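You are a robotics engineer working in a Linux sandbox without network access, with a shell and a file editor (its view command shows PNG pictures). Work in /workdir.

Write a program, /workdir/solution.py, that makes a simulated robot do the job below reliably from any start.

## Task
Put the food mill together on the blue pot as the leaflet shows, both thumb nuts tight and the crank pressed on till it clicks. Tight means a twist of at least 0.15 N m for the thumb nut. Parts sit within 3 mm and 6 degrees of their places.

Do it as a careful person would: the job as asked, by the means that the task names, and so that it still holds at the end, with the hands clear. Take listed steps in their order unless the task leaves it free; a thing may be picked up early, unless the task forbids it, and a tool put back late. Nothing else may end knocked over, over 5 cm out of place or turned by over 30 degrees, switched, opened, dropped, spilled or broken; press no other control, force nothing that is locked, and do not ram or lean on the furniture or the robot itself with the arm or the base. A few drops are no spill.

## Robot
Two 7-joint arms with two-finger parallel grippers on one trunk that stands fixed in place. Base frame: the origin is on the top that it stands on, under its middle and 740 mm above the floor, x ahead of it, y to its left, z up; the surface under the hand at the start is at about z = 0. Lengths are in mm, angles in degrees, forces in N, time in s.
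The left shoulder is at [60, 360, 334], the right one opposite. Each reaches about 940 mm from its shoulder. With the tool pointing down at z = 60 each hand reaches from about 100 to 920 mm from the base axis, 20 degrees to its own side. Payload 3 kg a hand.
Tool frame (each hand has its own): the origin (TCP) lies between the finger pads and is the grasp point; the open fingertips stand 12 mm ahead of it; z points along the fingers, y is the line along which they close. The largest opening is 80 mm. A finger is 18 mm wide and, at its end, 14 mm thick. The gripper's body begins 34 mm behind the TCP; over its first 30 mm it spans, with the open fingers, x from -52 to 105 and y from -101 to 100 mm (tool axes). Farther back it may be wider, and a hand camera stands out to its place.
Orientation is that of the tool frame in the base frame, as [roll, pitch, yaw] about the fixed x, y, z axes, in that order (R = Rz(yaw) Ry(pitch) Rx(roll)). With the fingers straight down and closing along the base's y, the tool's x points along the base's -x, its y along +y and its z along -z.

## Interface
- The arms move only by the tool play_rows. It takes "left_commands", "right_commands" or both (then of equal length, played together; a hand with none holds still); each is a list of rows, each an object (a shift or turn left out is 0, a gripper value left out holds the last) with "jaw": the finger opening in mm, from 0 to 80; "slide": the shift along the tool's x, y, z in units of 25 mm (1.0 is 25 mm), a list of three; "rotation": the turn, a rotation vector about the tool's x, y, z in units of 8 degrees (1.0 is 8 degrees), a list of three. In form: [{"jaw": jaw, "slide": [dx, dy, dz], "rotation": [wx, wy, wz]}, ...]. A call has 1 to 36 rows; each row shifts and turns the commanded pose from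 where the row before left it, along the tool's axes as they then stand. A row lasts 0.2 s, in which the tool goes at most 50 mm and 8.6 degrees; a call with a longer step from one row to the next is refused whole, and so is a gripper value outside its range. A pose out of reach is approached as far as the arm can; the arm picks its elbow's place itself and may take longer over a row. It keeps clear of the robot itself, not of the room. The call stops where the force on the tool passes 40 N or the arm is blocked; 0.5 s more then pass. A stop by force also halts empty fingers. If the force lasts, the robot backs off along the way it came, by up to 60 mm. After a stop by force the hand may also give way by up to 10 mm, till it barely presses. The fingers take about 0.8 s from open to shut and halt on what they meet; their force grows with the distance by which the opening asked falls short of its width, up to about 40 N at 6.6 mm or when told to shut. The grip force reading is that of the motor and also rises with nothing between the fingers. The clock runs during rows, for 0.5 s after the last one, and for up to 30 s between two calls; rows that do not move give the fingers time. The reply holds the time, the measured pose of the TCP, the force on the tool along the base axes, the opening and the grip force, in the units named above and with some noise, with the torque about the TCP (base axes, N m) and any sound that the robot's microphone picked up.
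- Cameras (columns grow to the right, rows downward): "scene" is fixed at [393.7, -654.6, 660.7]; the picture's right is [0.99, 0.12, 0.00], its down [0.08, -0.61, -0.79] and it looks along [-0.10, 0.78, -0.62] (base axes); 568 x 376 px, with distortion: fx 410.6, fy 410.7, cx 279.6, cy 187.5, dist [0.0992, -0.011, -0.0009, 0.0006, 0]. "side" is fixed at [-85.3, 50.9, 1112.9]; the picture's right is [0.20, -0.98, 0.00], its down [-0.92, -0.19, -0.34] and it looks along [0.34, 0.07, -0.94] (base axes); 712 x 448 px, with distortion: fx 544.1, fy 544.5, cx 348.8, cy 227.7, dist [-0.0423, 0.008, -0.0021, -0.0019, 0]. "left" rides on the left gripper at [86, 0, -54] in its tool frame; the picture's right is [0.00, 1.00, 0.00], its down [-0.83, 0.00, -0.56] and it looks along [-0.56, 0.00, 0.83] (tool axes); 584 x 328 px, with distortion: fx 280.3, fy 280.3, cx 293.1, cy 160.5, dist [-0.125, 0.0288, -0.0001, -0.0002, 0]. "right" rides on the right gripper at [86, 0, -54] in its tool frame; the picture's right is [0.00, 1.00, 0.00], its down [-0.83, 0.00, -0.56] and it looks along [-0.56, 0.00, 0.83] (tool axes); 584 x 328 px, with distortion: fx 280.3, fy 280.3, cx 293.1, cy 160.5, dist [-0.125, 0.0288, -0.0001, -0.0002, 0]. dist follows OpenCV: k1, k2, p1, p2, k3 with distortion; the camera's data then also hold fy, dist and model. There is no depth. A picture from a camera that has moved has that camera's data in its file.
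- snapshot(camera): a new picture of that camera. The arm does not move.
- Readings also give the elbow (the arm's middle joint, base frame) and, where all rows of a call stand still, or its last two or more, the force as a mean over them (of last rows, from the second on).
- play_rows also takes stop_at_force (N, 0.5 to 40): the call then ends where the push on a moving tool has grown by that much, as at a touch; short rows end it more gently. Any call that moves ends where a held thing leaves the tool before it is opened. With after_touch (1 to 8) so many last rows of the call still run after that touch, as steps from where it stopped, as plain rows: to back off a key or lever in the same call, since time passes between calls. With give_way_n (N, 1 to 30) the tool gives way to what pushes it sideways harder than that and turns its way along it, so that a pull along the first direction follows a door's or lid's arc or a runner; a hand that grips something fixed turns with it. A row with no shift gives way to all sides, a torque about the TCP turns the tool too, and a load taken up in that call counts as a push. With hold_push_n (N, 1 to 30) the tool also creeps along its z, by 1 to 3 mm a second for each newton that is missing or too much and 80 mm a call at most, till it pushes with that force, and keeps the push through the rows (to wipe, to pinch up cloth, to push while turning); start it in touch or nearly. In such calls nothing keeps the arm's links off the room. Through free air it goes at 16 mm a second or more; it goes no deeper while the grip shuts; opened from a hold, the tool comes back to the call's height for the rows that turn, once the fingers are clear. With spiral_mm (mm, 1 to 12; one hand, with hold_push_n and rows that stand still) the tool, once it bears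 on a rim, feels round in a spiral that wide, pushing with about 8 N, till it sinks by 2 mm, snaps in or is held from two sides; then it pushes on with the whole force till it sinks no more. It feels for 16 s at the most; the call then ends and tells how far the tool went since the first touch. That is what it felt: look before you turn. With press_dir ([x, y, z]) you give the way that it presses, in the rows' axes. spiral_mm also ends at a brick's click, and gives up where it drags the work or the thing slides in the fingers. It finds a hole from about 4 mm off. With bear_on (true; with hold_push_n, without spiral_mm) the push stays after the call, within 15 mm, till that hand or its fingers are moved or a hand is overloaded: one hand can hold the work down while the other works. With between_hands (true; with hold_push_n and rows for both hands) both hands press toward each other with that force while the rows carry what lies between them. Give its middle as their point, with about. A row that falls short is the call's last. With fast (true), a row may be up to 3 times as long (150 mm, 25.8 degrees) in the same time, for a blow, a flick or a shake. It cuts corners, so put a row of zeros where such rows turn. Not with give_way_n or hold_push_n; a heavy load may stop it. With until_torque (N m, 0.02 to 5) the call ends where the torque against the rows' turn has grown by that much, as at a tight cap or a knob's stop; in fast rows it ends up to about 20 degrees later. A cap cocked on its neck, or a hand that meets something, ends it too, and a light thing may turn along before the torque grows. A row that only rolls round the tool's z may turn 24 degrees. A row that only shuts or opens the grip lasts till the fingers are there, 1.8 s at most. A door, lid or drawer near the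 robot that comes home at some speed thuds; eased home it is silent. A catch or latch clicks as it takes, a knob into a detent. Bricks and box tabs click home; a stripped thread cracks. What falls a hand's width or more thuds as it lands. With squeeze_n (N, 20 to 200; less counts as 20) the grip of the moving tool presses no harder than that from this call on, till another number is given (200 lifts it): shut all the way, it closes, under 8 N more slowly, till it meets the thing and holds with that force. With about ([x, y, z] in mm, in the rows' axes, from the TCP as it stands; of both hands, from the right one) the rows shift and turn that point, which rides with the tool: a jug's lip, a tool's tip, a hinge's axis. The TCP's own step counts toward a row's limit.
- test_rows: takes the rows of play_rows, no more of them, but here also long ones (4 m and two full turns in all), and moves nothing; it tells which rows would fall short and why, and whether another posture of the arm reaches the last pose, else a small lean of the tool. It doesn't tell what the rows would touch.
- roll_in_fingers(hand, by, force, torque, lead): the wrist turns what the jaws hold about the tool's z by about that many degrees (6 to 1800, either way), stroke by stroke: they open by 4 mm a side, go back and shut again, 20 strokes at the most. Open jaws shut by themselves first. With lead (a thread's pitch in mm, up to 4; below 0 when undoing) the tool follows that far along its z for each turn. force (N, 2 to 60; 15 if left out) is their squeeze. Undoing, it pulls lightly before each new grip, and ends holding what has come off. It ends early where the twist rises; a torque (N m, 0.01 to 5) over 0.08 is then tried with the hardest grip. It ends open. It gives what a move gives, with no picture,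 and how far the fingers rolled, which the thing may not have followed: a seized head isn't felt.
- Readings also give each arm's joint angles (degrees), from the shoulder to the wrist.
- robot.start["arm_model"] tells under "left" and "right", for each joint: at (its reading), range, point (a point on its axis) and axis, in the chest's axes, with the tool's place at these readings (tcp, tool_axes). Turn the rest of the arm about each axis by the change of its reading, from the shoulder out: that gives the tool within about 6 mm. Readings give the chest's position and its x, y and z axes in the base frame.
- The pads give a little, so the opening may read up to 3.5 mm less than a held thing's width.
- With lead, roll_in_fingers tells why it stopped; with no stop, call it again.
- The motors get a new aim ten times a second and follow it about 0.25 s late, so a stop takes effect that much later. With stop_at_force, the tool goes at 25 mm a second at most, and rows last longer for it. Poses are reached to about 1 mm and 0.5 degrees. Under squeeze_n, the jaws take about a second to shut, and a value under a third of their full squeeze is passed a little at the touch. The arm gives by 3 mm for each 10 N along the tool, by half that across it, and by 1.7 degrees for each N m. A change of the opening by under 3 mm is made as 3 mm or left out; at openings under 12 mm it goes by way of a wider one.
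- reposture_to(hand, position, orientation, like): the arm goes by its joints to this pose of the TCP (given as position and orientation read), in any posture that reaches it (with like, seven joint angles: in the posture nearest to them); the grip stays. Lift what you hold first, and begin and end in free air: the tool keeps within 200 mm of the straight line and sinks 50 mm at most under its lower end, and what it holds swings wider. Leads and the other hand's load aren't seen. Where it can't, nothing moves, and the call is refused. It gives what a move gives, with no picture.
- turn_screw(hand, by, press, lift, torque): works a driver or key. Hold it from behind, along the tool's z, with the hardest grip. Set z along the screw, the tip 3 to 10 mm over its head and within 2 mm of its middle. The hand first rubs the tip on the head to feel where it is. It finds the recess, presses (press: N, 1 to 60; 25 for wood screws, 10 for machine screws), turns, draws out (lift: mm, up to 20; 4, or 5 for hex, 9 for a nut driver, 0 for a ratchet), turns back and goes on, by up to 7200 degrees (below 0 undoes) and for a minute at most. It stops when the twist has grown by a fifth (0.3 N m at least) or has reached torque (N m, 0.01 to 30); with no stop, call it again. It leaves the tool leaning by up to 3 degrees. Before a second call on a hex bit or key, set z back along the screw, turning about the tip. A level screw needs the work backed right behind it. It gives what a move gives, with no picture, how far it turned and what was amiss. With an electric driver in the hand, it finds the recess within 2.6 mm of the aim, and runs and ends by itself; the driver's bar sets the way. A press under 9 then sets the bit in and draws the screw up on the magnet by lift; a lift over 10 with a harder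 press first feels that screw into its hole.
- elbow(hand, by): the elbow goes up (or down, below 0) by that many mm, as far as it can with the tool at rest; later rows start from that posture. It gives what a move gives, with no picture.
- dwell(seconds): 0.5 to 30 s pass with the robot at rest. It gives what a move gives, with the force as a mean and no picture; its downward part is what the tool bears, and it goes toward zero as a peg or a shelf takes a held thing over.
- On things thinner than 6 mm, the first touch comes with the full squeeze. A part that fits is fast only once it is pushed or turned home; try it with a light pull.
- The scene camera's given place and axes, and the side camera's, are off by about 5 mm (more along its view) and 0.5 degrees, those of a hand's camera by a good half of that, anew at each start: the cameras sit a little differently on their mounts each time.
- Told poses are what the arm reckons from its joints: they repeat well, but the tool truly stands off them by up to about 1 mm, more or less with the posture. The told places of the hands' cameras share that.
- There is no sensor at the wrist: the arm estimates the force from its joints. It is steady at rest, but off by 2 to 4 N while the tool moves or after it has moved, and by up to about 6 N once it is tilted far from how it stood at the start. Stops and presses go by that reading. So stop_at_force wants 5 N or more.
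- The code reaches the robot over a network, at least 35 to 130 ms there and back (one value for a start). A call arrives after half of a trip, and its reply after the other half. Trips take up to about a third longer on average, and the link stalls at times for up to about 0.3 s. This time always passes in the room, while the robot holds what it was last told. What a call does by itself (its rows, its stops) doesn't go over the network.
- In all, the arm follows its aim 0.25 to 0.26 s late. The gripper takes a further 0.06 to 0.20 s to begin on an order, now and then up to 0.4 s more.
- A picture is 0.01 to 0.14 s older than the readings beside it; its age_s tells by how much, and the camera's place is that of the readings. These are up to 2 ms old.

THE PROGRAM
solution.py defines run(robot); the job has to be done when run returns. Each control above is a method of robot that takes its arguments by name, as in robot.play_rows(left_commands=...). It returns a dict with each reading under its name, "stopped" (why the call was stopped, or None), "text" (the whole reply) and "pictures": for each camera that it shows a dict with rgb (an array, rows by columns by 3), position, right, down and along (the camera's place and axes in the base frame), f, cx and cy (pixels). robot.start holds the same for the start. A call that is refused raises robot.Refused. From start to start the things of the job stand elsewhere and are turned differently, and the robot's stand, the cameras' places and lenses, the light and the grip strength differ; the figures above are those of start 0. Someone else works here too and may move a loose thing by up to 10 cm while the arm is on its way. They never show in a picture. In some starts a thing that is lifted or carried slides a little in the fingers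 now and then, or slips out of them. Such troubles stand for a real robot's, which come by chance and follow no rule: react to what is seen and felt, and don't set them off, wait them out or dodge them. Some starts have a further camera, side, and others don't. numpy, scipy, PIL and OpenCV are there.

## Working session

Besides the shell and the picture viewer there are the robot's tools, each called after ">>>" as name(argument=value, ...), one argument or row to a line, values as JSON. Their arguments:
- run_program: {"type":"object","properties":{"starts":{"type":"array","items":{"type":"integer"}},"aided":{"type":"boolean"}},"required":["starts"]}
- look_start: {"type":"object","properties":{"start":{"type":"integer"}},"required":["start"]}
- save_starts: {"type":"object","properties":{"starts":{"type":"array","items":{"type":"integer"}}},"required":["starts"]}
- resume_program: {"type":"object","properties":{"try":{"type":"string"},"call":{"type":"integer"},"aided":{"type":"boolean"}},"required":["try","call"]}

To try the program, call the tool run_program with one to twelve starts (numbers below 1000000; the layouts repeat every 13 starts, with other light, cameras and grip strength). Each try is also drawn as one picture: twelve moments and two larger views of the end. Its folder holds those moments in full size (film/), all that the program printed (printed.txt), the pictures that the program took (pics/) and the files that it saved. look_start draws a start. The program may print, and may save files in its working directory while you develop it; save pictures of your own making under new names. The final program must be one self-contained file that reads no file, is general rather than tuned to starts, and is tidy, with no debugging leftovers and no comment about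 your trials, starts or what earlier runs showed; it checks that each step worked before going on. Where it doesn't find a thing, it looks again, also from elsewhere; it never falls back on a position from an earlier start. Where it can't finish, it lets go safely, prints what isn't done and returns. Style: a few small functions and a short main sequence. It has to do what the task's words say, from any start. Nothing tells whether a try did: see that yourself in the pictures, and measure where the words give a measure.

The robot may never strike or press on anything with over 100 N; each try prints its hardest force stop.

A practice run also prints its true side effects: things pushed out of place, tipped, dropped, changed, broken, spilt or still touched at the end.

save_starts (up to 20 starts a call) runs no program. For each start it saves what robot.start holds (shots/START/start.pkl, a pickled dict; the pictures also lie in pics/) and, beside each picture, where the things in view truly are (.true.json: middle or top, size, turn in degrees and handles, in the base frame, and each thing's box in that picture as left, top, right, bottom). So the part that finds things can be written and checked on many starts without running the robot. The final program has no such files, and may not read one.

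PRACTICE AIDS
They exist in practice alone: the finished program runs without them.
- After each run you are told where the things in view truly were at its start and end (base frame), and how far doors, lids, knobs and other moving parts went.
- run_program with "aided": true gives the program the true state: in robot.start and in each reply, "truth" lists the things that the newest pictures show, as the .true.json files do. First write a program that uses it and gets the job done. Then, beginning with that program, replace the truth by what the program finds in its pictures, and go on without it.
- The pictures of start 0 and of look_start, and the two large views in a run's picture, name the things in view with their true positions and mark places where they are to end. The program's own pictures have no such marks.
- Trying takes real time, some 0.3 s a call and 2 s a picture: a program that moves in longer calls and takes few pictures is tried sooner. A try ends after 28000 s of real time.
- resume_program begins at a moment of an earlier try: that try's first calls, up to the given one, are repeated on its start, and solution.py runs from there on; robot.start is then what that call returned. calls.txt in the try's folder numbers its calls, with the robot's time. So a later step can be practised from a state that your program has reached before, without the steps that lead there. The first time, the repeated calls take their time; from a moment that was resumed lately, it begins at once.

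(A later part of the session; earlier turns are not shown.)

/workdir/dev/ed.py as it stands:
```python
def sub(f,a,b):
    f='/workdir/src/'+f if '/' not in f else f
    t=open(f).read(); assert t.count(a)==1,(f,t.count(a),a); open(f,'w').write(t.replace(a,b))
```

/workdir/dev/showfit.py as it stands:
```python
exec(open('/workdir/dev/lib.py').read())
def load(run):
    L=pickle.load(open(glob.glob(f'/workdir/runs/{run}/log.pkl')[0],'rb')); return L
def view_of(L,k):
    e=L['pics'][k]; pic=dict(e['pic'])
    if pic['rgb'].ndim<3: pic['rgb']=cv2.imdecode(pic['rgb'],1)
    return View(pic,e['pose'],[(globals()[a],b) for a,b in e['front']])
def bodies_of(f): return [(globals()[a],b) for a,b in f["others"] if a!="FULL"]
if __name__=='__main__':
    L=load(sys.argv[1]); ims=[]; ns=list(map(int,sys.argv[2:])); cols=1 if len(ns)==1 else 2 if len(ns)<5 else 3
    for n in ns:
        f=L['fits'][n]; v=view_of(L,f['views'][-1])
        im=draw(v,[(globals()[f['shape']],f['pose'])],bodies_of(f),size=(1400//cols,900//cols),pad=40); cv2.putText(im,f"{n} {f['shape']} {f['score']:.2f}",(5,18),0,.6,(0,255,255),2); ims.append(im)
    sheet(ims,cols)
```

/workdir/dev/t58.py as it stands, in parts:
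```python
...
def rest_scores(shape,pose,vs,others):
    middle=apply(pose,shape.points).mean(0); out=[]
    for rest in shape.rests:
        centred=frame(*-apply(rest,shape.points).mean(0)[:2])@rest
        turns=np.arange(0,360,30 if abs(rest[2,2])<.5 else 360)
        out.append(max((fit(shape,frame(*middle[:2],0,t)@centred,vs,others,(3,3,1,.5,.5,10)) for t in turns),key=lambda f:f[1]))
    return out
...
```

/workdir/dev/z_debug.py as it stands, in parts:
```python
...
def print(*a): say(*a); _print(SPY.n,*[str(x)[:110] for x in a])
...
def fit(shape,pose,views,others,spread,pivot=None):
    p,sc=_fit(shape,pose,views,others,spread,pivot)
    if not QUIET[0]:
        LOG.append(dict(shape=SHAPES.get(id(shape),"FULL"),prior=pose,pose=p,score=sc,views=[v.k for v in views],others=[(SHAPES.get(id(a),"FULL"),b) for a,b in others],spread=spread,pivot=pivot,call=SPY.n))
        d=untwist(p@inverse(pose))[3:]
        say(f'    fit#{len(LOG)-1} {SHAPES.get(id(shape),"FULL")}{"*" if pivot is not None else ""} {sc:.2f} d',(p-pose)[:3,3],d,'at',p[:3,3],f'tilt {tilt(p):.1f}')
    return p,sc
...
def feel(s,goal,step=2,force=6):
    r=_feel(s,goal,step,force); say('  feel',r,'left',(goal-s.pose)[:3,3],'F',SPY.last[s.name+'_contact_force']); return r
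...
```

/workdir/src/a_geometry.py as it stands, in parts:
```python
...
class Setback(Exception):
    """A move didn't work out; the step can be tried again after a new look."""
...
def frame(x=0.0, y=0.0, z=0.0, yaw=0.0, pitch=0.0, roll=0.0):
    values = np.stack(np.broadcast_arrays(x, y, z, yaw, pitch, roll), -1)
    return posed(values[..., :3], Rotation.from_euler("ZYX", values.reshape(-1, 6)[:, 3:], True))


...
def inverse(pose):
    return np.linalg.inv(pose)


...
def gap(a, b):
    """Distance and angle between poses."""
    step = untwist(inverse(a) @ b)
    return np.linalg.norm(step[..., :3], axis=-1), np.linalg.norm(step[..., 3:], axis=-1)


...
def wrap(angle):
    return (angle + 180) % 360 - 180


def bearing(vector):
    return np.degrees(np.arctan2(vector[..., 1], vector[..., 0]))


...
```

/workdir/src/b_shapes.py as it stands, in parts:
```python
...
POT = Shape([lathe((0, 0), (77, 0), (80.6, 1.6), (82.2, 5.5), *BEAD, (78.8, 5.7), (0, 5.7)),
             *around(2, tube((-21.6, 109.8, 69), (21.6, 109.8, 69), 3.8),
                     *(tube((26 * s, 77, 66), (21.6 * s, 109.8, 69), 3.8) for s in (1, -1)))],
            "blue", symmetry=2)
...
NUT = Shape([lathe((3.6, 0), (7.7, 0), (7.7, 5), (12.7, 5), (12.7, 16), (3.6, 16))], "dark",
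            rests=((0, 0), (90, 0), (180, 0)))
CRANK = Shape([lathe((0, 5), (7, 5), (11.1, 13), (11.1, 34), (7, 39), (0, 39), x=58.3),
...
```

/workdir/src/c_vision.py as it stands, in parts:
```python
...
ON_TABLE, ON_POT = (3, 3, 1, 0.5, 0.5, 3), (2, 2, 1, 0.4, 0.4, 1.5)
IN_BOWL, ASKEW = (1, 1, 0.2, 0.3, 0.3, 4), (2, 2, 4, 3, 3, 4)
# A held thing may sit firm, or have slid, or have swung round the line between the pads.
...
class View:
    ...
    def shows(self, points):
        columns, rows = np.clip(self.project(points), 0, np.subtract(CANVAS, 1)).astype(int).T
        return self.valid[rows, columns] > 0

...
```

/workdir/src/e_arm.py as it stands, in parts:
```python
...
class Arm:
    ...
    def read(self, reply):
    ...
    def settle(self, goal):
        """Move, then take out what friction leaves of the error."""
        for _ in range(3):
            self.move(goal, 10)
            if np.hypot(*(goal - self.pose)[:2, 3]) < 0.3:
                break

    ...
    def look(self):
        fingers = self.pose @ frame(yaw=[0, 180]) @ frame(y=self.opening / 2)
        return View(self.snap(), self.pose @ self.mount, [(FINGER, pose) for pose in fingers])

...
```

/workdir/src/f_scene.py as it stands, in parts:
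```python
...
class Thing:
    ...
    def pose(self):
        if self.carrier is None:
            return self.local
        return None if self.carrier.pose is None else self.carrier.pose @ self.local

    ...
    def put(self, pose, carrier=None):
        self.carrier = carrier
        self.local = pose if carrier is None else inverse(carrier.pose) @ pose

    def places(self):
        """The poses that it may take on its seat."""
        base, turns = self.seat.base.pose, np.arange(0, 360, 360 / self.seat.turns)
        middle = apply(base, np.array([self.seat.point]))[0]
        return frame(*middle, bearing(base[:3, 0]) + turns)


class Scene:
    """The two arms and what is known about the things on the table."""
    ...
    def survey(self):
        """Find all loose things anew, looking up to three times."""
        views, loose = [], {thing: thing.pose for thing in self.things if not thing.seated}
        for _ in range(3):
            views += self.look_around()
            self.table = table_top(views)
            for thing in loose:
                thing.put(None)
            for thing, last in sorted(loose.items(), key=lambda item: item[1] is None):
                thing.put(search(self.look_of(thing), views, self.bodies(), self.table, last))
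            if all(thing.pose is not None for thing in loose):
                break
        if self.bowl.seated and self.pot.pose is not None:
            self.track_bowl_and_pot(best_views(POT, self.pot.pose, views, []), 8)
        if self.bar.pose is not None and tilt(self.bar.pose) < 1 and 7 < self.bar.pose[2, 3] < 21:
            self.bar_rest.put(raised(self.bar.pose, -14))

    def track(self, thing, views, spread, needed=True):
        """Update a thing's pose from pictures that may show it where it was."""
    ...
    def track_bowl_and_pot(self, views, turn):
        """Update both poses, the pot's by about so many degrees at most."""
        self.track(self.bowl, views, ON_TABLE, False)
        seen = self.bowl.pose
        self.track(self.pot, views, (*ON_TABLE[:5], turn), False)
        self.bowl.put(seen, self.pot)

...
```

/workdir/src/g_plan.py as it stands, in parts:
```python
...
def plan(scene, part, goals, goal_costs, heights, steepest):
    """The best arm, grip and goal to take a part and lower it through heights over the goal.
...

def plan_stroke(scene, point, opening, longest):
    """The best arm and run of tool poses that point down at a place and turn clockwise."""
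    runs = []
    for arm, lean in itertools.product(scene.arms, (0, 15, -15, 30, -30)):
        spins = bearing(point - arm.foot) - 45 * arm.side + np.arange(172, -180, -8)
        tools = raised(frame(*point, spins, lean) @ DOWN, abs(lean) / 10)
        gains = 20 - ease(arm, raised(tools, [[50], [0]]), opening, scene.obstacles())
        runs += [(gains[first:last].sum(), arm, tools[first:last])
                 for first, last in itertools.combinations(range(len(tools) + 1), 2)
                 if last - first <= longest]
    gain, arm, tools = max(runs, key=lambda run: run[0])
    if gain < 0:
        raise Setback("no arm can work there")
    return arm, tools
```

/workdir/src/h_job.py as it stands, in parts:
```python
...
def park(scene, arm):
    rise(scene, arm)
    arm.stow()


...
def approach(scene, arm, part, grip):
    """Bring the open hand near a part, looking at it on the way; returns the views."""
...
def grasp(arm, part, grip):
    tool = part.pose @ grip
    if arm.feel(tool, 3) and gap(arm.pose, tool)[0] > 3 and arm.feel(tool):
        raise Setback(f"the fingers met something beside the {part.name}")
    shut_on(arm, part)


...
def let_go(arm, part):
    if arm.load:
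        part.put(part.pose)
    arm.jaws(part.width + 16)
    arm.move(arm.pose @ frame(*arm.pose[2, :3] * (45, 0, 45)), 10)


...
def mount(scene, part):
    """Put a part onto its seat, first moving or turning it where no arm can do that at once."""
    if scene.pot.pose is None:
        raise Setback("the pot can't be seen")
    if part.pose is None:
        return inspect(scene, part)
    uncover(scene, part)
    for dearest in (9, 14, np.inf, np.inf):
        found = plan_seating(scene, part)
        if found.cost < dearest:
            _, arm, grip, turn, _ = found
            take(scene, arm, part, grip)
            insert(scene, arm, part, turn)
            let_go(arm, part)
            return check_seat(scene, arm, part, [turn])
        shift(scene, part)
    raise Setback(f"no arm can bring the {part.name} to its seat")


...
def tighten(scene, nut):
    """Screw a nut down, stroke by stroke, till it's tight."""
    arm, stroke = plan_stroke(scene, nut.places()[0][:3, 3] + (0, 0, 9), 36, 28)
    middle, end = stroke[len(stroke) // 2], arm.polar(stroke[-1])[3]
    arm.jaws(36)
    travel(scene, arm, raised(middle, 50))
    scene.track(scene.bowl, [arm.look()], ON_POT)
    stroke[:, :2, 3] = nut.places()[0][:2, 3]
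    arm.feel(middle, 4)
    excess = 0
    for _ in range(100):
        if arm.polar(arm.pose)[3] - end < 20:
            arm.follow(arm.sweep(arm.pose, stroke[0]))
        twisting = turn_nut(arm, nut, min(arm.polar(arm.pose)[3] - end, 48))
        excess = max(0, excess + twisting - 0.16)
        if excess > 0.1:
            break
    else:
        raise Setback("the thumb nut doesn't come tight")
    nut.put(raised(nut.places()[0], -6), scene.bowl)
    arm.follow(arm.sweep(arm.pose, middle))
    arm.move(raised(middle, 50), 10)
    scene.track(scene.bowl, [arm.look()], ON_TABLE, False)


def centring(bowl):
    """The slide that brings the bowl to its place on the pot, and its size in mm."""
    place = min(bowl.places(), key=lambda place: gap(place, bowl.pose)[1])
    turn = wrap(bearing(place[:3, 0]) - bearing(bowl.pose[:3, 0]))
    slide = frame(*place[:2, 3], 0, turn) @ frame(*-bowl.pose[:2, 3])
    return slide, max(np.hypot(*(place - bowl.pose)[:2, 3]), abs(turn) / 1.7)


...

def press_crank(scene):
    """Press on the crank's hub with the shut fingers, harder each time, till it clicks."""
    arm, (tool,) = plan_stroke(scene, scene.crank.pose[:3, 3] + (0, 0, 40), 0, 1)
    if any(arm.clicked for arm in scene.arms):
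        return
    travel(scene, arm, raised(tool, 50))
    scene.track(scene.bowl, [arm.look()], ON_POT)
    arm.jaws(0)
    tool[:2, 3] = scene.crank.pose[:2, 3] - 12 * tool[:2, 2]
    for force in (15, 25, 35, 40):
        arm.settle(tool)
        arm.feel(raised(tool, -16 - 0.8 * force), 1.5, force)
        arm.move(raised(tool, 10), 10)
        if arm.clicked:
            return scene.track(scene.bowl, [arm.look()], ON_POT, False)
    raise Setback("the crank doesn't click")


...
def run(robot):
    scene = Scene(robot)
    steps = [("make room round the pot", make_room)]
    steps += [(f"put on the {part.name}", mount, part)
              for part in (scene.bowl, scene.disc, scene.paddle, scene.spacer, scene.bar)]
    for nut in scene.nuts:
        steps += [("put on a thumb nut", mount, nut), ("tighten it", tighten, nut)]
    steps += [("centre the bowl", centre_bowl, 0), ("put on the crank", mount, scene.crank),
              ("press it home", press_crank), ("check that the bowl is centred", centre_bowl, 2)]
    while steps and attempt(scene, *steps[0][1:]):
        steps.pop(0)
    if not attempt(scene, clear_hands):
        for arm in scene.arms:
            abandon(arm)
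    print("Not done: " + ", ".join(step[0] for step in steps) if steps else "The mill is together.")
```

```bash
cd /workdir; grep -E "   P |Setback" runs/049_start82/log.txt | cut -c1-190 | sed -n '6,75p'
```

```text
[12 1854s]    P left 2 ['jaw'] [522.9 247.7 155.9] spin -25 tilt 0.3 [ 13.   5.   1. 142.   0.  32. -25.] F [-1.0, 0.1, 0.9] [-0.03, 0.02, 0.02] 25.5 False [('bowl', 544.0, 152.0, 108.0, 102
[13 1857s]    P left 12 ['slide', 'rotation'] [522.6 247.7 155.8] spin -73 tilt 0.3 [ 10.   5.   4. 142.  -0.  32. -73.] F [-0.1, 0.1, 0.8] [-0.15, 0.18, 0.0] 25.5 False [('bowl', 544.0, 152
[14 1858s]    P left 2 ['jaw'] [522.6 247.7 155.8] spin -73 tilt 0.3 [ 10.   5.   4. 142.  -0.  32. -73.] F [-0.1, -0.4, 1.1] [-0.09, 0.01, 0.03] 35.4 False [('bowl', 544.0, 152.0, 108.0, 10
[15 1859s]    P left 2 ['jaw'] [522.6 247.7 155.7] spin -73 tilt 0.3 [ 10.   5.   4. 142.  -0.  32. -73.] F [0.2, -0.1, 0.9] [-0.08, 0.01, 0.01] 25.5 False [('bowl', 544.0, 152.0, 108.0, 102
[16 1862s]    P left 12 ['slide', 'rotation'] [522.5 247.7 155.6] spin -121 tilt 0.1 [   6.    5.    7.  142.   -1.   33. -120.] F [0.6, -0.6, 1.0] [-0.02, -0.05, 0.1] 25.5 False [('bowl', 5
[17 1864s]    P left 2 ['jaw'] [522.5 247.7 155.6] spin -121 tilt 0.1 [   6.    5.    7.  142.   -1.   33. -120.] F [0.0, -0.7, 1.0] [-0.01, 0.02, 0.08] 35.4 False [('bowl', 544.0, 152.0, 10
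[18 1869s]    P left 24 ['slide', 'rotation'] [522.7 247.9 155.9] spin 46 tilt 0.1 [ 16.   5.  -2. 142.   0.  33.  46.] F [-0.4, 0.4, 0.4] [-0.09, 0.0, 0.07] 35.4 False [('bowl', 544.0, 152.
[19 1871s]    P left 6 ['slide', 'rotation'] [522.1 247.7 155.7] spin 87 tilt 0.1 [ 18.   5.  -4. 142.   1.  32.  87.] F [-2.3, -0.1, 1.4] [-0.16, -0.08, -0.03] 35.4 False [('bowl', 544.0, 1
[20 1873s]    P left 2 ['jaw'] [522.1 247.6 155.7] spin 87 tilt 0.1 [ 18.   5.  -4. 142.   1.  32.  87.] F [-2.6, -0.1, 1.4] [-0.16, -0.09, -0.01] 24.8 False [('bowl', 544.0, 152.0, 108.0, 1
[21 1876s]    P left 12 ['slide', 'rotation'] [522.3 247.9 155.6] spin 39 tilt 0.0 [ 15.   5.  -1. 142.   0.  33.  39.] F [0.1, 0.2, 1.0] [-0.11, -0.19, 0.09] 24.8 False [('bowl', 542.0, 152
[22 1877s]    P left 2 ['jaw'] [522.3 247.9 155.6] spin 39 tilt 0.0 [ 15.   5.  -1. 142.   0.  33.  39.] F [-1.3, 0.1, 1.2] [-0.13, -0.17, -0.04] 35.9 False [('bowl', 542.0, 152.0, 108.0, 10
[23 1878s]    P left 2 ['jaw'] [522.3 248.  155.6] spin 39 tilt 0.0 [ 15.   5.  -1. 142.   0.  33.  39.] F [-1.4, 0.6, 1.6] [-0.12, -0.15, -0.01] 24.6 False [('bowl', 542.0, 152.0, 108.0, 10
[24 1880s]    P left 12 ['slide', 'rotation'] [522.6 247.6 155.6] spin 15 tilt 0.0 [ 13.   5.   0. 142.  -0.  33.  15.] F [-2.0, 0.4, 1.6] [-0.25, -0.14, -0.07] 24.6 True [('bowl', 542.0, 15
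[25 1881s]    P left 2 ['slide', 'rotation'] [523.4 247.6 155.6] spin 8 tilt 0.0 [ 13.   5.   1. 142.  -0.  33.   8.] F [0.0, -0.5, 0.3] [-0.16, -0.09, 0.05] 24.6 False [('bowl', 541.0, 151.
[26 1882s]    P left 2 ['jaw'] [523.4 247.6 155.6] spin 7 tilt 0.0 [ 13.   5.   1. 142.  -0.  33.   7.] F [-0.4, -0.4, 0.7] [-0.12, 0.0, -0.05] 35.6 False [('bowl', 541.0, 151.0, 108.0, 100.
[27 1884s]    P left 2 ['jaw'] [523.4 247.6 155.6] spin 7 tilt 0.0 [ 13.   5.   1. 142.  -0.  33.   7.] F [-0.2, -0.2, 0.7] [-0.11, 0.01, -0.08] 24.6 False [('bowl', 541.0, 151.0, 108.0, 100
[28 1886s]    P left 12 ['slide', 'rotation'] [523.2 247.2 155.6] spin -19 tilt 0.0 [ 11.   5.   3. 142.  -0.  33. -18.] F [-1.8, -0.7, 0.9] [-0.11, -0.08, -0.1] 24.6 True [('bowl', 543.0, 1
[29 1887s]    P left 2 ['slide', 'rotation'] [523.8 247.3 155.6] spin -26 tilt 0.1 [ 10.   5.   3. 142.  -0.  33. -26.] F [0.0, -0.4, 0.6] [-0.19, -0.13, 0.11] 24.6 False [('bowl', 541.0, 15
[30 1889s]    P left 2 ['jaw'] [523.8 247.3 155.6] spin -27 tilt 0.0 [ 10.   5.   3. 142.  -0.  33. -26.] F [-0.9, 0.0, 0.9] [-0.2, -0.12, 0.02] 35.6 False [('bowl', 541.0, 151.0, 108.0, 100
[31 1890s]    P left 2 ['jaw'] [523.8 247.4 155.6] spin -27 tilt 0.0 [ 10.   5.   3. 142.  -1.  33. -26.] F [-0.6, 0.2, 0.8] [-0.19, -0.12, -0.02] 24.6 False [('bowl', 541.0, 151.0, 108.0, 1
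[32 1894s]    P left 12 ['slide', 'rotation'] [523.9 247.8 155.2] spin -74 tilt 0.2 [  7.   6.   6. 142.  -1.  33. -74.] F [-0.2, -0.8, 0.9] [0.04, -0.06, 0.07] 24.6 False [('bowl', 541.0, 1
[33 1895s]    P left 2 ['jaw'] [523.8 247.8 155.1] spin -75 tilt 0.2 [  7.   6.   6. 142.  -1.  33. -74.] F [-0.3, -0.8, 0.5] [0.0, -0.03, 0.02] 35.6 False [('bowl', 541.0, 151.0, 108.0, 100
[34 1896s]    P left 2 ['jaw'] [523.9 247.9 155.4] spin -75 tilt 0.1 [  7.   6.   6. 142.  -1.  33. -74.] F [-0.3, -0.6, 1.4] [0.04, -0.03, 0.1] 24.6 False [('bowl', 541.0, 151.0, 108.0, 100
[35 1900s]    P left 12 ['slide', 'rotation'] [524.  247.6 155.3] spin -122 tilt 0.1 [   4.    6.    9.  142.   -2.   33. -121.] F [-0.7, 0.7, 3.1] [-0.08, -0.04, 0.09] 24.6 False [('bowl', 
[36 1902s]    P left 2 ['jaw'] [523.2 246.8 155.4] spin -122 tilt 0.1 [   4.    5.    9.  142.   -2.   33. -121.] F [-0.2, -0.5, 2.1] [-0.05, 0.01, -0.12] 35.6 False [('bowl', 541.0, 150.0, 
[37 1907s]    P left 24 ['slide', 'rotation'] [523.4 247.2 155.4] spin 45 tilt 0.2 [ 14.   5.  -0. 142.  -0.  33.  46.] F [-1.3, 0.1, 1.0] [-0.19, -0.11, -0.03] 35.6 False [('bowl', 542.0, 1
[38 1909s]    P left 6 ['slide', 'rotation'] [522.2 247.9 155.5] spin 87 tilt 0.2 [ 16.   5.  -2. 142.   1.  33.  86.] F [-0.7, -0.5, 2.1] [-0.18, 0.07, -0.11] 35.6 False [('bowl', 542.0, 15
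[39 1910s]    P left 2 ['jaw'] [522.4 247.9 155.6] spin 87 tilt 0.2 [ 16.   5.  -2. 142.   1.  33.  86.] F [0.3, 0.2, 2.3] [-0.19, 0.04, -0.12] 25.5 False [('bowl', 541.0, 151.0, 108.0, 101.
[40 1912s]    P left 12 ['slide', 'rotation'] [522.5 247.9 155.6] spin 78 tilt 0.1 [ 16.   5.  -2. 142.   0.  33.  78.] F [-0.1, -0.6, 1.4] [0.01, -0.07, -0.17] 25.5 True [('bowl', 541.0, 15
[41 1913s]    P left 2 ['slide', 'rotation'] [522.5 247.9 155.5] spin 71 tilt 0.1 [ 15.   5.  -2. 142.   0.  33.  70.] F [-0.5, -1.2, 1.3] [0.06, -0.14, -0.01] 25.5 False [('bowl', 541.0, 15
[42 1914s]    P left 2 ['jaw'] [522.5 247.9 155.5] spin 70 tilt 0.1 [ 15.   5.  -2. 142.   0.  33.  70.] F [-0.5, -1.3, 1.3] [-0.01, 0.02, 0.08] 36.6 False [('bowl', 541.0, 151.0, 108.0, 101
[43 1915s]    P left 2 ['jaw'] [522.6 247.9 155.5] spin 70 tilt 0.1 [ 15.   5.  -2. 142.   0.  33.  70.] F [-0.6, -1.4, 1.6] [0.01, 0.01, 0.16] 25.5 False [('bowl', 541.0, 151.0, 108.0, 101.
[44 1919s]    P left 12 ['slide', 'rotation'] [523.5 247.3 155.4] spin 23 tilt 0.1 [ 12.   5.   2. 142.  -0.  33.  23.] F [2.4, -3.8, 0.4] [0.1, -0.17, 0.21] 25.3 False [('bowl', 541.0, 151.
[45 1920s]    P left 2 ['jaw'] [523.5 247.3 155.5] spin 23 tilt 0.1 [ 12.   5.   2. 142.  -0.  33.  23.] F [-0.8, -0.5, 1.2] [0.0, -0.09, -0.08] 36.3 False [('bowl', 541.0, 151.0, 108.0, 100
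[46 1922s]    P left 2 ['jaw'] [523.6 247.3 155.6] spin 23 tilt 0.1 [ 12.   5.   2. 142.  -0.  33.  23.] F [0.0, -0.2, 0.5] [0.04, -0.12, -0.08] 25.3 False [('bowl', 541.0, 151.0, 108.0, 100
[47 1926s]    P left 12 ['slide', 'rotation'] [522.7 247.3 155.6] spin -20 tilt 0.1 [  9.   5.   4. 142.  -1.  32. -19.] F [0.5, 0.8, 1.8] [-0.01, 0.0, -0.01] 25.3 True [('bowl', 541.0, 152.
[48 1928s]    P left 2 ['slide', 'rotation'] [522.6 247.2 155.6] spin -28 tilt 0.1 [  9.   5.   5. 142.  -1.  33. -27.] F [-1.0, 0.4, 3.0] [-0.19, 0.11, -0.04] 25.3 False [('bowl', 541.0, 15
[49 1929s]    P left 2 ['jaw'] [522.5 247.2 155.6] spin -28 tilt 0.1 [  9.   5.   5. 142.  -1.  33. -27.] F [-0.6, 0.0, 1.1] [-0.12, -0.02, -0.08] 36.3 False [('bowl', 541.0, 151.0, 108.0, 1
[50 1930s]    P left 2 ['jaw'] [522.5 247.2 155.6] spin -28 tilt 0.1 [  9.   5.   5. 142.  -1.  33. -27.] F [-0.7, 0.3, 1.2] [-0.11, -0.06, -0.08] 25.3 False [('bowl', 541.0, 151.0, 108.0, 1
[51 1933s]    P left 12 ['slide', 'rotation'] [522.4 247.1 155.6] spin -45 tilt 0.1 [  8.   5.   6. 142.  -1.  32. -44.] F [-0.2, 0.1, 1.5] [-0.04, 0.0, -0.06] 25.3 True [('bowl', 541.0, 151
[52 1934s]    P left 2 ['slide', 'rotation'] [522.3 247.1 155.6] spin -53 tilt 0.1 [  7.   5.   6. 142.  -1.  32. -52.] F [-1.3, -0.1, 1.8] [-0.15, -0.03, 0.11] 25.3 False [('bowl', 541.0, 1
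[53 1935s]    P left 2 ['jaw'] [522.3 247.1 155.5] spin -53 tilt 0.1 [  7.   5.   6. 142.  -1.  32. -52.] F [-0.9, 0.3, 1.7] [-0.12, -0.05, 0.06] 36.3 False [('bowl', 541.0, 151.0, 108.0, 10
[54 1936s]    P left 2 ['jaw'] [522.4 247.  155.8] spin -53 tilt 0.2 [  7.   5.   6. 142.  -1.  33. -52.] F [-0.9, -0.3, 2.4] [-0.1, -0.09, 0.03] 25.3 False [('bowl', 541.0, 152.0, 108.0, 10
[55 1940s]    P left 12 ['slide', 'rotation'] [522.4 247.3 155.6] spin -101 tilt 0.1 [   4.    5.    9.  142.   -1.   33. -100.] F [-0.5, -0.4, 1.9] [-0.01, -0.05, 0.05] 25.3 False [('bowl',
[56 1941s]    P left 2 ['jaw'] [522.4 247.3 155.6] spin -101 tilt 0.1 [   4.    5.    9.  142.   -1.   33. -100.] F [-0.2, -0.5, 1.7] [0.0, -0.03, 0.04] 36.1 False [('bowl', 541.0, 152.0, 10
[57 1942s]    P left 2 ['jaw'] [522.4 247.3 155.6] spin -101 tilt 0.1 [   4.    5.    9.  142.   -1.   33. -100.] F [-0.3, -0.7, 1.6] [0.04, -0.06, 0.06] 25.3 False [('bowl', 541.0, 152.0, 1
[58 1944s]    P left 6 ['slide', 'rotation'] [522.7 247.3 155.6] spin -125 tilt 0.0 [   3.    5.   11.  142.   -2.   33. -124.] F [1.0, -0.4, 1.2] [0.0, 0.01, -0.04] 25.3 False [('bowl', 541
[59 1945s]    P left 2 ['jaw'] [522.6 247.3 155.6] spin -125 tilt 0.0 [   3.    5.   11.  142.   -2.   33. -124.] F [-0.4, -0.2, 1.1] [-0.01, -0.02, -0.08] 36.1 False [('bowl', 541.0, 151.0,
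[60 1950s]    P left 24 ['slide', 'rotation'] [522.8 246.9 155.8] spin 39 tilt 0.1 [ 12.   5.   1. 142.  -0.  33.  39.] F [-0.7, -2.0, 1.6] [0.0, 0.0, -0.07] 35.6 False [('bowl', 547.0, 149.
[61 1952s]    P left 7 ['slide', 'rotation'] [523.1 247.2 156.6] spin 87 tilt 0.2 [ 15.   5.  -1. 142.  -0.  33.  87.] F [2.6, -2.8, 3.5] [-0.06, 0.01, -0.13] 36.1 False [('bowl', 545.0, 155
[62 1954s]    P left 2 ['jaw'] [522.3 247.  156.3] spin 87 tilt 0.3 [ 15.   5.  -1. 142.  -0.  32.  88.] F [2.0, -2.1, 3.6] [-0.03, -0.07, 0.05] 25.3 False [('bowl', 545.0, 155.0, 108.0, 103
[63 1957s]    P left 12 ['slide', 'rotation'] [522.  248.1 155.9] spin 39 tilt 0.1 [ 12.   5.   2. 142.  -0.  33.  39.] F [-1.2, -0.3, 4.0] [-0.13, -0.11, -0.03] 25.3 False [('bowl', 546.0, 
[64 1958s]    P left 2 ['jaw'] [522.3 247.8 155.4] spin 39 tilt 0.1 [ 12.   5.   2. 142.  -0.  33.  39.] F [-0.8, -0.1, 1.3] [-0.1, 0.03, -0.14] 36.1 False [('bowl', 546.0, 154.0, 108.0, 102
[65 1960s]    P left 2 ['jaw'] [522.2 247.9 155.4] spin 39 tilt 0.1 [ 12.   5.   2. 142.  -0.  33.  39.] F [-1.1, 0.0, 1.5] [-0.05, 0.03, -0.1] 25.1 False [('bowl', 546.0, 154.0, 108.0, 102.
[66 1962s]    P left 12 ['slide', 'rotation'] [522.3 247.8 155.4] spin 18 tilt 0.2 [ 11.   5.   3. 142.  -0.  33.  18.] F [0.6, -1.3, 0.6] [0.11, -0.04, -0.07] 25.1 True [('bowl', 546.0, 152
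[67 1963s]    P left 2 ['slide', 'rotation'] [522.5 248.1 155.4] spin 10 tilt 0.2 [ 10.   5.   3. 142.  -0.  33.  10.] F [0.6, 0.8, 0.1] [-0.1, -0.12, -0.09] 25.1 False [('bowl', 546.0, 152.
[68 1965s]    P left 2 ['jaw'] [522.4 248.1 155.4] spin 10 tilt 0.2 [ 10.   5.   3. 142.  -0.  33.  10.] F [-0.5, 0.1, 0.6] [-0.11, -0.13, -0.14] 36.1 False [('bowl', 546.0, 152.0, 108.0, 10
[69 1966s]    P left 2 ['jaw'] [522.4 248.1 155.5] spin 10 tilt 0.3 [ 10.   5.   3. 142.  -0.  33.  10.] F [0.1, 0.1, 0.5] [-0.12, -0.1, -0.1] 25.1 False [('bowl', 546.0, 152.0, 108.0, 101.0
[70 1968s]    P left 12 ['slide', 'rotation'] [522.2 247.8 155.4] spin -1 tilt 0.3 [ 10.   5.   4. 142.  -1.  33.  -1.] F [0.4, -1.0, 0.0] [0.01, 0.1, -0.07] 25.1 True [('bowl', 546.0, 151.0
[71 1969s]    P left 2 ['slide', 'rotation'] [522.6 248.1 155.5] spin -9 tilt 0.3 [  9.   5.   5. 142.  -1.  33.  -8.] F [-0.6, -1.5, 0.9] [0.02, -0.18, 0.13] 25.1 False [('bowl', 546.0, 151
[72 1970s]    P left 2 ['jaw'] [522.6 248.1 155.5] spin -9 tilt 0.3 [  9.   5.   5. 142.  -1.  33.  -8.] F [-0.7, -1.7, 0.8] [0.06, -0.2, 0.06] 36.1 False [('bowl', 546.0, 151.0, 108.0, 101.
[73 1972s]    P left 2 ['jaw'] [522.6 248.1 155.5] spin -9 tilt 0.4 [  9.   5.   5. 142.  -1.  33.  -8.] F [-0.9, -1.2, 0.7] [0.07, -0.17, 0.08] 25.1 False [('bowl', 546.0, 151.0, 108.0, 101
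[74 1975s]    P left 12 ['slide', 'rotation'] [522.8 249.8 155.5] spin -58 tilt 0.3 [  6.   5.   7. 142.  -2.  33. -56.] F [1.2, 4.6, 1.3] [-0.03, -0.05, 0.02] 24.8 False [('bowl', 545.0, 15
[75 1976s]    P left 2 ['jaw'] [522.8 249.9 155.4] spin -58 tilt 0.3 [  6.   5.   7. 142.  -2.  33. -56.] F [-0.4, -0.7, 1.2] [-0.06, -0.03, -0.08] 35.9 False [('bowl', 545.0, 150.0, 108.0, 
[76 1978s]    P left 2 ['jaw'] [522.8 249.9 155.5] spin -58 tilt 0.3 [  6.   5.   7. 142.  -2.  33. -56.] F [-0.2, -0.6, 1.7] [0.01, -0.05, 0.09] 24.8 False [('bowl', 545.0, 150.0, 108.0, 10
[77 1981s]    P left 12 ['slide', 'rotation'] [522.9 249.4 155.5] spin -105 tilt 0.1 [   3.    5.   10.  142.   -2.   33. -104.] F [1.5, 2.2, 1.6] [-0.01, -0.09, 0.11] 24.8 False [('bowl', 5
[78 1983s]    P left 2 ['jaw'] [522.5 247.8 155.6] spin -105 tilt 0.1 [   3.    5.   10.  142.   -2.   33. -104.] F [-0.2, -1.0, 1.4] [-0.06, 0.03, 0.0] 35.9 False [('bowl', 544.0, 150.0, 10
[79 1984s]    P left 2 ['jaw'] [522.5 247.9 155.6] spin -105 tilt 0.1 [   3.    5.   10.  142.   -2.   33. -104.] F [0.0, -0.2, 1.2] [-0.03, 0.0, 0.0] 24.8 False [('bowl', 544.0, 150.0, 108.
[80 1986s]    P left 5 ['slide', 'rotation'] [522.7 247.5 155.6] spin -125 tilt 0.0 [   2.    5.   12.  142.   -2.   33. -124.] F [0.6, -0.5, 1.5] [0.02, -0.04, 0.11] 24.8 False [('bowl', 54
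[81 1987s]    P left 2 ['jaw'] [522.6 247.4 155.7] spin -125 tilt 0.5 [   2.    5.   12.  142.   -3.   32. -123.] F [0.3, -0.1, 1.8] [-0.07, -0.01, 0.04] 35.9 False [('bowl', 544.0, 151.0, 1
```

```bash
cd /workdir && export OMP_NUM_THREADS=1 OPENBLAS_NUM_THREADS=1 && cat > dev/t60.py <<'EOF'
exec(open('/workdir/dev/showfit.py').read().split("if __name__")[0])
for run in sorted(glob.glob('/workdir/runs/'+sys.argv[1])):
    run=run.split('/')[-1]; L=load(run); out=[]
    for n,f in enumerate(L['fits']):
        if f['shape']=='POT' and f['spread'][5] in (8,0.2):
            tr=[x for k in range(max(f['views'])+1) for x in L['pics'][k]['truth'] if x['name']=='enamel pot'][-1]
            e=lambda p:wrap(2*(bearing(p[:3,0])-tr['yaw']))/2
            s=f"{'S' if f['spread'][5]==8 else 'a'}{e(f['pose']):+.1f}"
            if f['spread'][5]!=8:
                vs=[view_of(L,k) for k in f['views']]
                p,sc=fit(POT,f['prior']@frame(yaw=4),vs,bodies_of(f),(3,3,1,.5,.5,5)); s+=f"({e(p):+.1f})"
            out.append(s)
    print(run,*out,flush=True)
EOF
timeout 280 python dev/t60.py "048*" > v/a.txt & timeout 280 python dev/t60.py "046*" > v/b.txt; wait; cat v/a.txt v/b.txt
```

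```text
048_start76 S+0.3 a+0.1(+5.8) a+0.1(+0.4)
048_start77 S+1.0 S+0.6 S+0.6 a+0.5(+5.8) a+0.5(+5.7)
048_start78 S+0.3 a-0.4(-0.3) a-0.3(-0.3) S-0.2 a-0.4(-0.6)
048_start79 a-0.3(-0.3) a-0.2(-0.1) S-0.4
048_start80 a+0.3(+6.0) a+0.4(+0.4) a+0.4(+0.4) a+0.4(+0.5) S+0.2 S+0.3 a+0.5(+0.6) a+0.5(+0.6) a+0.5(+6.0)
048_start81 S+0.7 S+0.6 S+0.9 S+0.1 a+0.4(+5.6) a+0.4(+5.7)
048_start82 S+0.3 S+0.4 a-3.3(+0.4) a-3.5(+0.4)
048_start83 S+0.1 S-0.0 S+0.1 a+0.4(+0.5) a+0.5(+0.6)
046_start64 S+0.6 S+0.4 a-0.6(-0.6) a-0.5(-0.5) S-0.3
046_start65 S+0.4 a+0.3(+0.3) a+0.4(+0.4) S+0.6 S+0.4 S+0.4
046_start66 a-0.5(-0.7) a-0.6(-0.6)
046_start67 a-0.1(+5.2) a-0.7(-0.7) a-0.7(-0.7) a-0.7(-0.6)
046_start68 a+0.1(+5.9) a+0.3(+0.3)
046_start69 S+0.4 S+0.5 S+0.6 S+0.6 S+0.4 S+0.5 S+0.5 S+0.5 S+0.2
046_start70 a+0.3(+0.2) a+0.4(+0.4) a+0.4(+0.4) a+0.4(+0.4)
046_start71 S-0.2 a-0.2(+5.7) a+0.1(+0.2)
046_start72 a+0.4(+0.4) a+0.5(+0.5) a+0.5(+0.5) a+0.4(+0.4)
046_start73 a-0.2(+5.4) a-0.1(+5.1)
046_start74 a-0.2(+6.0) a-0.1(-0.1) a-0.1(-0.1) S+0.2
046_start75 S+0.3 a+0.3(+0.3) a-0.4(-0.3) a-0.3(-0.2) a-0.1(-0.1) a-0.0(-0.0) a-0.0(+5.4)
```

```bash
cd /workdir && export OMP_NUM_THREADS=1 OPENBLAS_NUM_THREADS=1 && cat > dev/t61.py <<'EOF'
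exec(open('/workdir/dev/showfit.py').read().split("if __name__")[0])
for run in sorted(glob.glob('/workdir/runs/'+sys.argv[1])):
    run=run.split('/')[-1]
    try: L=load(run)
    except Exception: continue
    out=[]; rel=None; last=None
    for n,f in enumerate(L['fits']):
        if f['shape']=='CRANK' and f['pose'][2,3]>150 and f['call']!=last:
            last=f['call']; e=L['pics'][f['views'][-1]]
            tr={x['name']:x for k in range(f['views'][-1]+1) for x in L['pics'][k]['truth']}
            if 'mill crank' not in tr or 'cross bar' not in tr: continue
            d=wrap(2*(tr['mill crank']['yaw']-tr['cross bar']['yaw']))/2
            if f['pivot'] is not None:
                loc=inverse(f['pivot'])@f['prior']; hub=np.linalg.norm(loc[:2,3])<25
                rel=f"{'hub' if hub else 'knob'} {abs(bearing(loc[:3,0]*(1 if hub else -1))):.0f}"
            out.append(f"{d:+.0f}{'' if f['pivot'] is not None else 's'}")
    tr={x['name']:x for e in L['pics'] for x in e['truth']}
    print(run,rel,*out,'end',wrap(2*(tr['mill crank']['yaw']-tr['cross bar']['yaw']))/2,flush=True)
EOF
python dev/t61.py "04[02468]*"
```

```text
040_start26 hub 150 -3 -1 -1 -1s end -1.0
040_start27 hub 150 +1 +0 +1 +1s end 1.0
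040_start28 hub 10 -1 +0 +0 +0s end 0.0
040_start29 hub 20 +3 +0 +0 +0s end -1.0
040_start30 hub 25 +5 +0 +0 -1s end -1.0
040_start31 hub 10 +0 +0 +0 -1s end -1.0
040_start33 hub 150 +0 +0 +0 +0s end 0.0
040_start34 hub 25 -4 +1 +1 +1s end 1.0
040_start35 hub 150 -1 +0 +0 +0s end 0.0
040_start36 knob 10 +0 +0 +0 +0s end 0.0
040_start37 knob 10 +0 +0 +0 +0s end 0.0
040_start38 knob 180 -1 -1 -1 +0s end 0.0
042_start39 hub 158 -9 +0 +0 +0s end 0.0
042_start41 hub 10 +0 +0 +0 +0s end 0.0
042_start42 hub 29 -1 +0 +0 +0s end 1.0
042_start43 hub 166 +6 +1 +1 +1s end 1.0
042_start44 hub 10 +0 +0 -1 -1s end -1.0
042_start45 hub 20 -1 +0 +0 +0s end 0.0
042_start46 hub 147 -9 -11 -12 -12s end -13.0
042_start47 hub 23 -7 +0 +0 +0s end 0.0
042_start48 hub 10 +0 +0 +0 +0s end 0.0
042_start49 knob 0 +0 +0 +0 +0s end -1.0
042_start50 hub 30 +3 +0 +1 +0s end 0.0
042_start51 hub 156 -6 -1 -1 -1s end -1.0
044_start52 hub 160 +1 +1 +1 +1s end 2.0
044_start53 hub 150 -9 -10 -10 -10s end -10.0
044_start54 hub 0 -1 -1 +0 +0 +0s end 0.0
044_start55 hub 22 -8 +0 +0 +0s end 0.0
044_start56 hub 24 -4 +1 +1 +1s end 1.0
044_start57 hub 10 +0 +0 +0 +0s end 0.0
044_start58 hub 20 -1 +0 +0 +0s end 0.0
044_start59 hub 150 +0 +0 +0 +0s end 0.0
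044_start60 hub 30 +1 +1 +1 +1s end 2.0
044_start61 hub 10 +0 +0 +0 +0s end 0.0
044_start62 knob 180 +0 +0 +0 +0s end 0.0
044_start63 hub 24 -5 +1 +1 +1s end 1.0
046_start64 hub 144 -9 -15 -14 -12s end -12.0
046_start65 knob 170 +1 +0 +1 +1s end 1.0
046_start66 hub 150 -1 -1 +0 +0s end 0.0
046_start67 hub 0 -1 +0 +0 +0s end 0.0
046_start68 hub 30 +0 +0 +0 +0s end 0.0
046_start69 None end 11.0
046_start70 hub 10 +0 -1 -1 -1s end -1.0
046_start71 hub 20 -2 +0 -1 -1s end -1.0
046_start72 hub 150 +2 +2 +1 +3s end 3.0
046_start73 hub 30 +1 +1 +1 +0 +0s end 1.0
046_start74 hub 20 -1 +1 +1 +1s end 1.0
046_start75 hub 0 +1 +0 +0 +0s end 1.0
048_start76 hub 22 -8 +0 +1 +1s end 1.0
048_start77 hub 10 +0 -1 +0 +0s end 0.0
048_start78 hub 133 -12 -19 -17 -17s -17s end -17.0
048_start79 hub 22 -7 +0 +0 +1s end 1.0
048_start80 hub 0 -1 +0 +0 +0s end 0.0
048_start81 hub 0 -1 -1 -1 -1s end -1.0
048_start82 hub 21 +9 +0 +0 -1s end 0.0
048_start83 hub 10 -1 -1 -1 -1s end -1.0
```

```bash
cd /workdir && export OMP_NUM_THREADS=1 OPENBLAS_NUM_THREADS=1 && cat > /tmp/e3.py <<'EOF'
exec(open('/workdir/dev/ed.py').read())
sub('b_shapes.py','rests=((0, 0), (90, 0), (180, 0)))','rests=((0, 0), (90, 0), (45, 0), (180, 0)))')
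sub('c_vision.py','(1, 1, 0.2, 0.3, 0.3, 4), (2, 2, 4, 3, 3, 4)','(1, 1, 0.2, 0.3, 0.3, 8), (2, 2, 4, 3, 3, 4)')
sub('f_scene.py','''        if self.bowl.seated and self.pot.pose is not None:
''','''        if self.pot.pose is None:
            self.pot.put(loose[self.pot])
            raise Setback("the pot can't be seen")
        if self.bowl.seated:
''')
sub('h_job.py','''    if scene.pot.pose is None:
        raise Setback("the pot can't be seen")
''','')
sub('h_job.py','''    arm, stroke = plan_stroke(scene, nut.places()[0][:3, 3] + (0, 0, 9), 36, 28)
''','''    arm, stroke = plan_stroke(scene, np.r_[nut.places()[0][:2, 3], nut.height + 10], 36, 28)
''')
t=open('/workdir/src/h_job.py').read()
a=t.index('def centring'); b=t.index('def press_crank')
t=t[:a]+'''def misfit(part):
    """The shift and the turn that would bring a seated part to its nearest place."""
    place = min(part.places(), key=lambda place: gap(place, part.pose)[1])
    return (place - part.pose)[:2, 3], wrap(bearing(place[:3, 0]) - bearing(part.pose[:3, 0]))


def slide(arm, part, grip, way, turn):
    """Shift and turn a part on its seat without lifting it."""
    grasp(arm, part, grip)
    goal = frame(*way) @ part.pose @ frame(yaw=turn)
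    tool = goal @ inverse(part.pose) @ arm.pose
    if not arm.feel(tool, 1):
        arm.settle(tool)
    part.put(goal, part.carrier)
    let_go(arm, part)


def centre_bowl(scene, allowed):
    """Slide the bowl back to its place on the pot if the work has walked it off."""
    def within(limit):
        way, turn = misfit(scene.bowl)
        return np.hypot(*way) < limit and abs(turn) < 1.7 * limit

    if within(allowed):
        return
    arm, grip = plan_hold(scene, scene.bowl)
    for enough in (1.2, 1.3, 1.4, 1.6, 2, 2.5):
        scene.track_bowl_and_pot(approach(scene, arm, scene.bowl, grip), 0.2)
        if within(enough):
            return
        slide(arm, scene.bowl, grip, *misfit(scene.bowl))
    raise Setback("the bowl can't be centred on the pot")


def align_crank(scene):
    """Turn the crank till it lies along the bar, as it may have turned in the fingers."""
    crank = scene.crank
    for _ in range(4):
        if abs(misfit(crank)[1]) < 3.5:
            return
        arm, grip = plan_hold(scene, crank)
        approach(scene, arm, crank, grip)
        slide(arm, crank, grip, (0, 0), misfit(crank)[1])
        scene.track(crank, [arm.look()], IN_BOWL)
        park(scene, arm)
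    raise Setback("the crank won't stay in line with the bar")


'''+t[b:]
open('/workdir/src/h_job.py','w').write(t)
sub('g_plan.py','''def plan_stroke(''','''def plan_hold(scene, part):
    """The best arm and grip to hold a part where it is."""
    found = plan(scene, part, part.pose[None], np.zeros(1), (45, 0), 47)
    if not found.arm:
        raise Setback(f"no arm can get hold of the {part.name}")
    return found.arm, found.grip


def plan_stroke(''')
sub('h_job.py','''    steps += [("centre the bowl", centre_bowl, 0), ("put on the crank", mount, scene.crank),
              ("press it home", press_crank), ("check that the bowl is centred", centre_bowl, 2)]
''','''    steps += [("see whether the pot has turned", Scene.survey), ("centre the bowl", centre_bowl, 0),
              ("put on the crank", mount, scene.crank), ("press it home", press_crank),
              ("turn it along the bar", align_crank), ("check the bowl's place", centre_bowl, 2)]
''')
EOF
python /tmp/e3.py; awk 'length>100' src/*.py; sed -i 's/turns=np.arange(0,360,30 if abs(rest\[2,2\])<.5 else 360)/turns=np.arange(0,360,30 if abs(rest[2,2])<.9 else 360)/' dev/t58.py
cat > dev/t62.py <<'EOF'
exec(open('/workdir/dev/t58.py').read().split("if __name__=='__main__':\n  for run")[0])
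import re
for run in sorted(glob.glob('/workdir/runs/'+sys.argv[1])):
    txt=open(run+'/log.txt').read(); run=run.split('/')[-1]; L=load(run)
    for m in re.finditer(r'REST thumb nut pic (\d+) believed (\d+) -> (\d+) true (\d+) \[([-\d.]+), ([-\d.]+)',txt):
        k=int(m[1]); v=view_of(L,k); P=frame(float(m[5]),float(m[6]))
        if not v.shows(P[None,:3,3])[0]: continue
        r=rest_scores(NUT,P,[v],[])
        print(run,k,'true',m[4],' '.join(f'{s:.2f}' for p,s in r),'->',[0,90,45,180][np.argmax([s+.08*(i==3) for i,(p,s) in enumerate(r)])],flush=True)
EOF
timeout 500 python dev/t62.py "048_start7*" > v/a.txt & timeout 500 python dev/t62.py "048_start8*" > v/b.txt; wait; cat v/a.txt v/b.txt | sort -k4,4n | awk '{print $1,$2,$4,"|",$5,$6,$7,$8,$9,$10}'
```

```text
048_start76 103 0 | 0.69 0.44 0.54 0.42 -> 0
048_start76 18 0 | 0.69 0.45 0.48 0.45 -> 0
048_start76 20 0 | 0.62 0.39 0.56 0.38 -> 0
048_start76 71 0 | 0.58 0.43 0.50 0.35 -> 0
048_start76 86 0 | 0.60 0.36 0.51 0.37 -> 0
048_start77 149 0 | 0.65 0.34 0.52 0.40 -> 0
048_start77 18 0 | 0.62 0.41 0.43 0.37 -> 0
048_start77 20 0 | 0.59 0.36 0.44 0.32 -> 0
048_start77 44 0 | 0.61 0.26 0.44 0.41 -> 0
048_start77 83 0 | -0.00 0.04 0.01 -0.00 -> 180
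048_start78 113 0 | 0.68 0.34 0.51 0.44 -> 0
048_start78 18 0 | 0.73 0.45 0.49 0.46 -> 0
048_start78 21 0 | 0.74 0.46 0.47 0.47 -> 0
048_start78 96 0 | 0.68 0.46 0.50 0.40 -> 0
048_start79 18 0 | 0.66 0.40 0.58 0.39 -> 0
048_start79 21 0 | 0.70 0.43 0.47 0.49 -> 0
048_start79 97 0 | 0.75 0.47 0.52 0.46 -> 0
048_start79 98 0 | 0.71 0.45 0.54 0.44 -> 0
048_start80 18 0 | 0.69 0.46 0.47 0.44 -> 0
048_start80 21 0 | 0.61 0.39 0.49 0.42 -> 0
048_start80 24 0 | 0.73 0.48 0.45 0.46 -> 0
048_start80 85 0 | 0.60 0.42 0.43 0.39 -> 0
048_start80 97 0 | 0.70 0.45 0.51 0.43 -> 0
048_start81 127 0 | 0.65 0.44 0.50 0.40 -> 0
048_start81 159 0 | 0.60 0.40 0.47 0.35 -> 0
048_start81 176 0 | 0.67 0.41 0.48 0.42 -> 0
048_start81 18 0 | 0.73 0.48 0.43 0.46 -> 0
048_start81 20 0 | 0.69 0.47 0.43 0.46 -> 0
048_start81 89 0 | 0.58 0.42 0.41 0.35 -> 0
048_start82 128 0 | 0.69 0.44 0.52 0.44 -> 0
048_start82 18 0 | 0.66 0.40 0.55 0.39 -> 0
048_start82 21 0 | 0.75 0.43 0.43 0.48 -> 0
048_start82 76 0 | 0.72 0.44 0.49 0.47 -> 0
048_start82 93 0 | 0.62 0.44 0.44 0.38 -> 0
048_start83 119 0 | 0.71 0.45 0.52 0.41 -> 0
048_start83 134 0 | 0.69 0.46 0.54 0.42 -> 0
048_start83 168 0 | 0.65 0.43 0.48 0.38 -> 0
048_start83 18 0 | 0.72 0.48 0.49 0.47 -> 0
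048_start83 21 0 | 0.78 0.47 0.45 0.46 -> 0
048_start77 111 46 | 0.52 0.40 0.72 0.39 -> 45
048_start77 129 46 | 0.58 0.44 0.73 0.41 -> 45
048_start77 94 46 | 0.38 0.43 0.66 0.34 -> 45
048_start78 75 46 | 0.41 0.36 0.69 0.29 -> 45
048_start77 91 87 | 0.15 0.15 0.17 0.13 -> 180
048_start78 109 90 | 0.52 0.70 0.52 0.45 -> 90
048_start78 110 90 | 0.47 0.65 0.49 0.39 -> 90
048_start79 86 90 | 0.49 0.66 0.52 0.43 -> 90
048_start80 93 90 | 0.38 0.67 0.42 0.37 -> 90
048_start80 94 90 | 0.45 0.69 0.51 0.35 -> 90
048_start82 105 90 | 0.44 0.62 0.53 0.43 -> 90
048_start82 122 90 | 0.49 0.59 0.47 0.39 -> 90
048_start82 125 90 | 0.45 0.62 0.50 0.36 -> 90
048_start83 130 90 | 0.52 0.71 0.54 0.42 -> 90
048_start83 131 90 | 0.48 0.72 0.54 0.39 -> 90
048_start81 110 93 | 0.06 0.12 0.11 0.04 -> 180
048_start81 136 93 | 0.05 0.07 0.08 0.01 -> 180
048_start76 82 180 | 0.58 0.44 0.52 0.69 -> 180
048_start76 83 180 | 0.58 0.41 0.45 0.71 -> 180
048_start79 82 180 | 0.58 0.43 0.55 0.73 -> 180
048_start79 83 180 | 0.61 0.39 0.47 0.70 -> 180
048_start79 94 180 | 0.60 0.42 0.46 0.69 -> 180
048_start81 107 180 | 0.52 0.38 0.41 0.65 -> 180
048_start81 139 180 | 0.59 0.50 0.58 0.69 -> 180
048_start81 156 180 | 0.50 0.37 0.35 0.65 -> 180
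048_start82 101 180 | 0.50 0.40 0.53 0.64 -> 180
048_start82 102 180 | 0.55 0.40 0.44 0.69 -> 180
048_start82 72 180 | 0.60 0.46 0.54 0.70 -> 180
048_start82 73 180 | 0.56 0.40 0.44 0.65 -> 180
048_start83 100 180 | 0.61 0.39 0.44 0.72 -> 180
048_start83 99 180 | 0.64 0.49 0.58 0.69 -> 180
```

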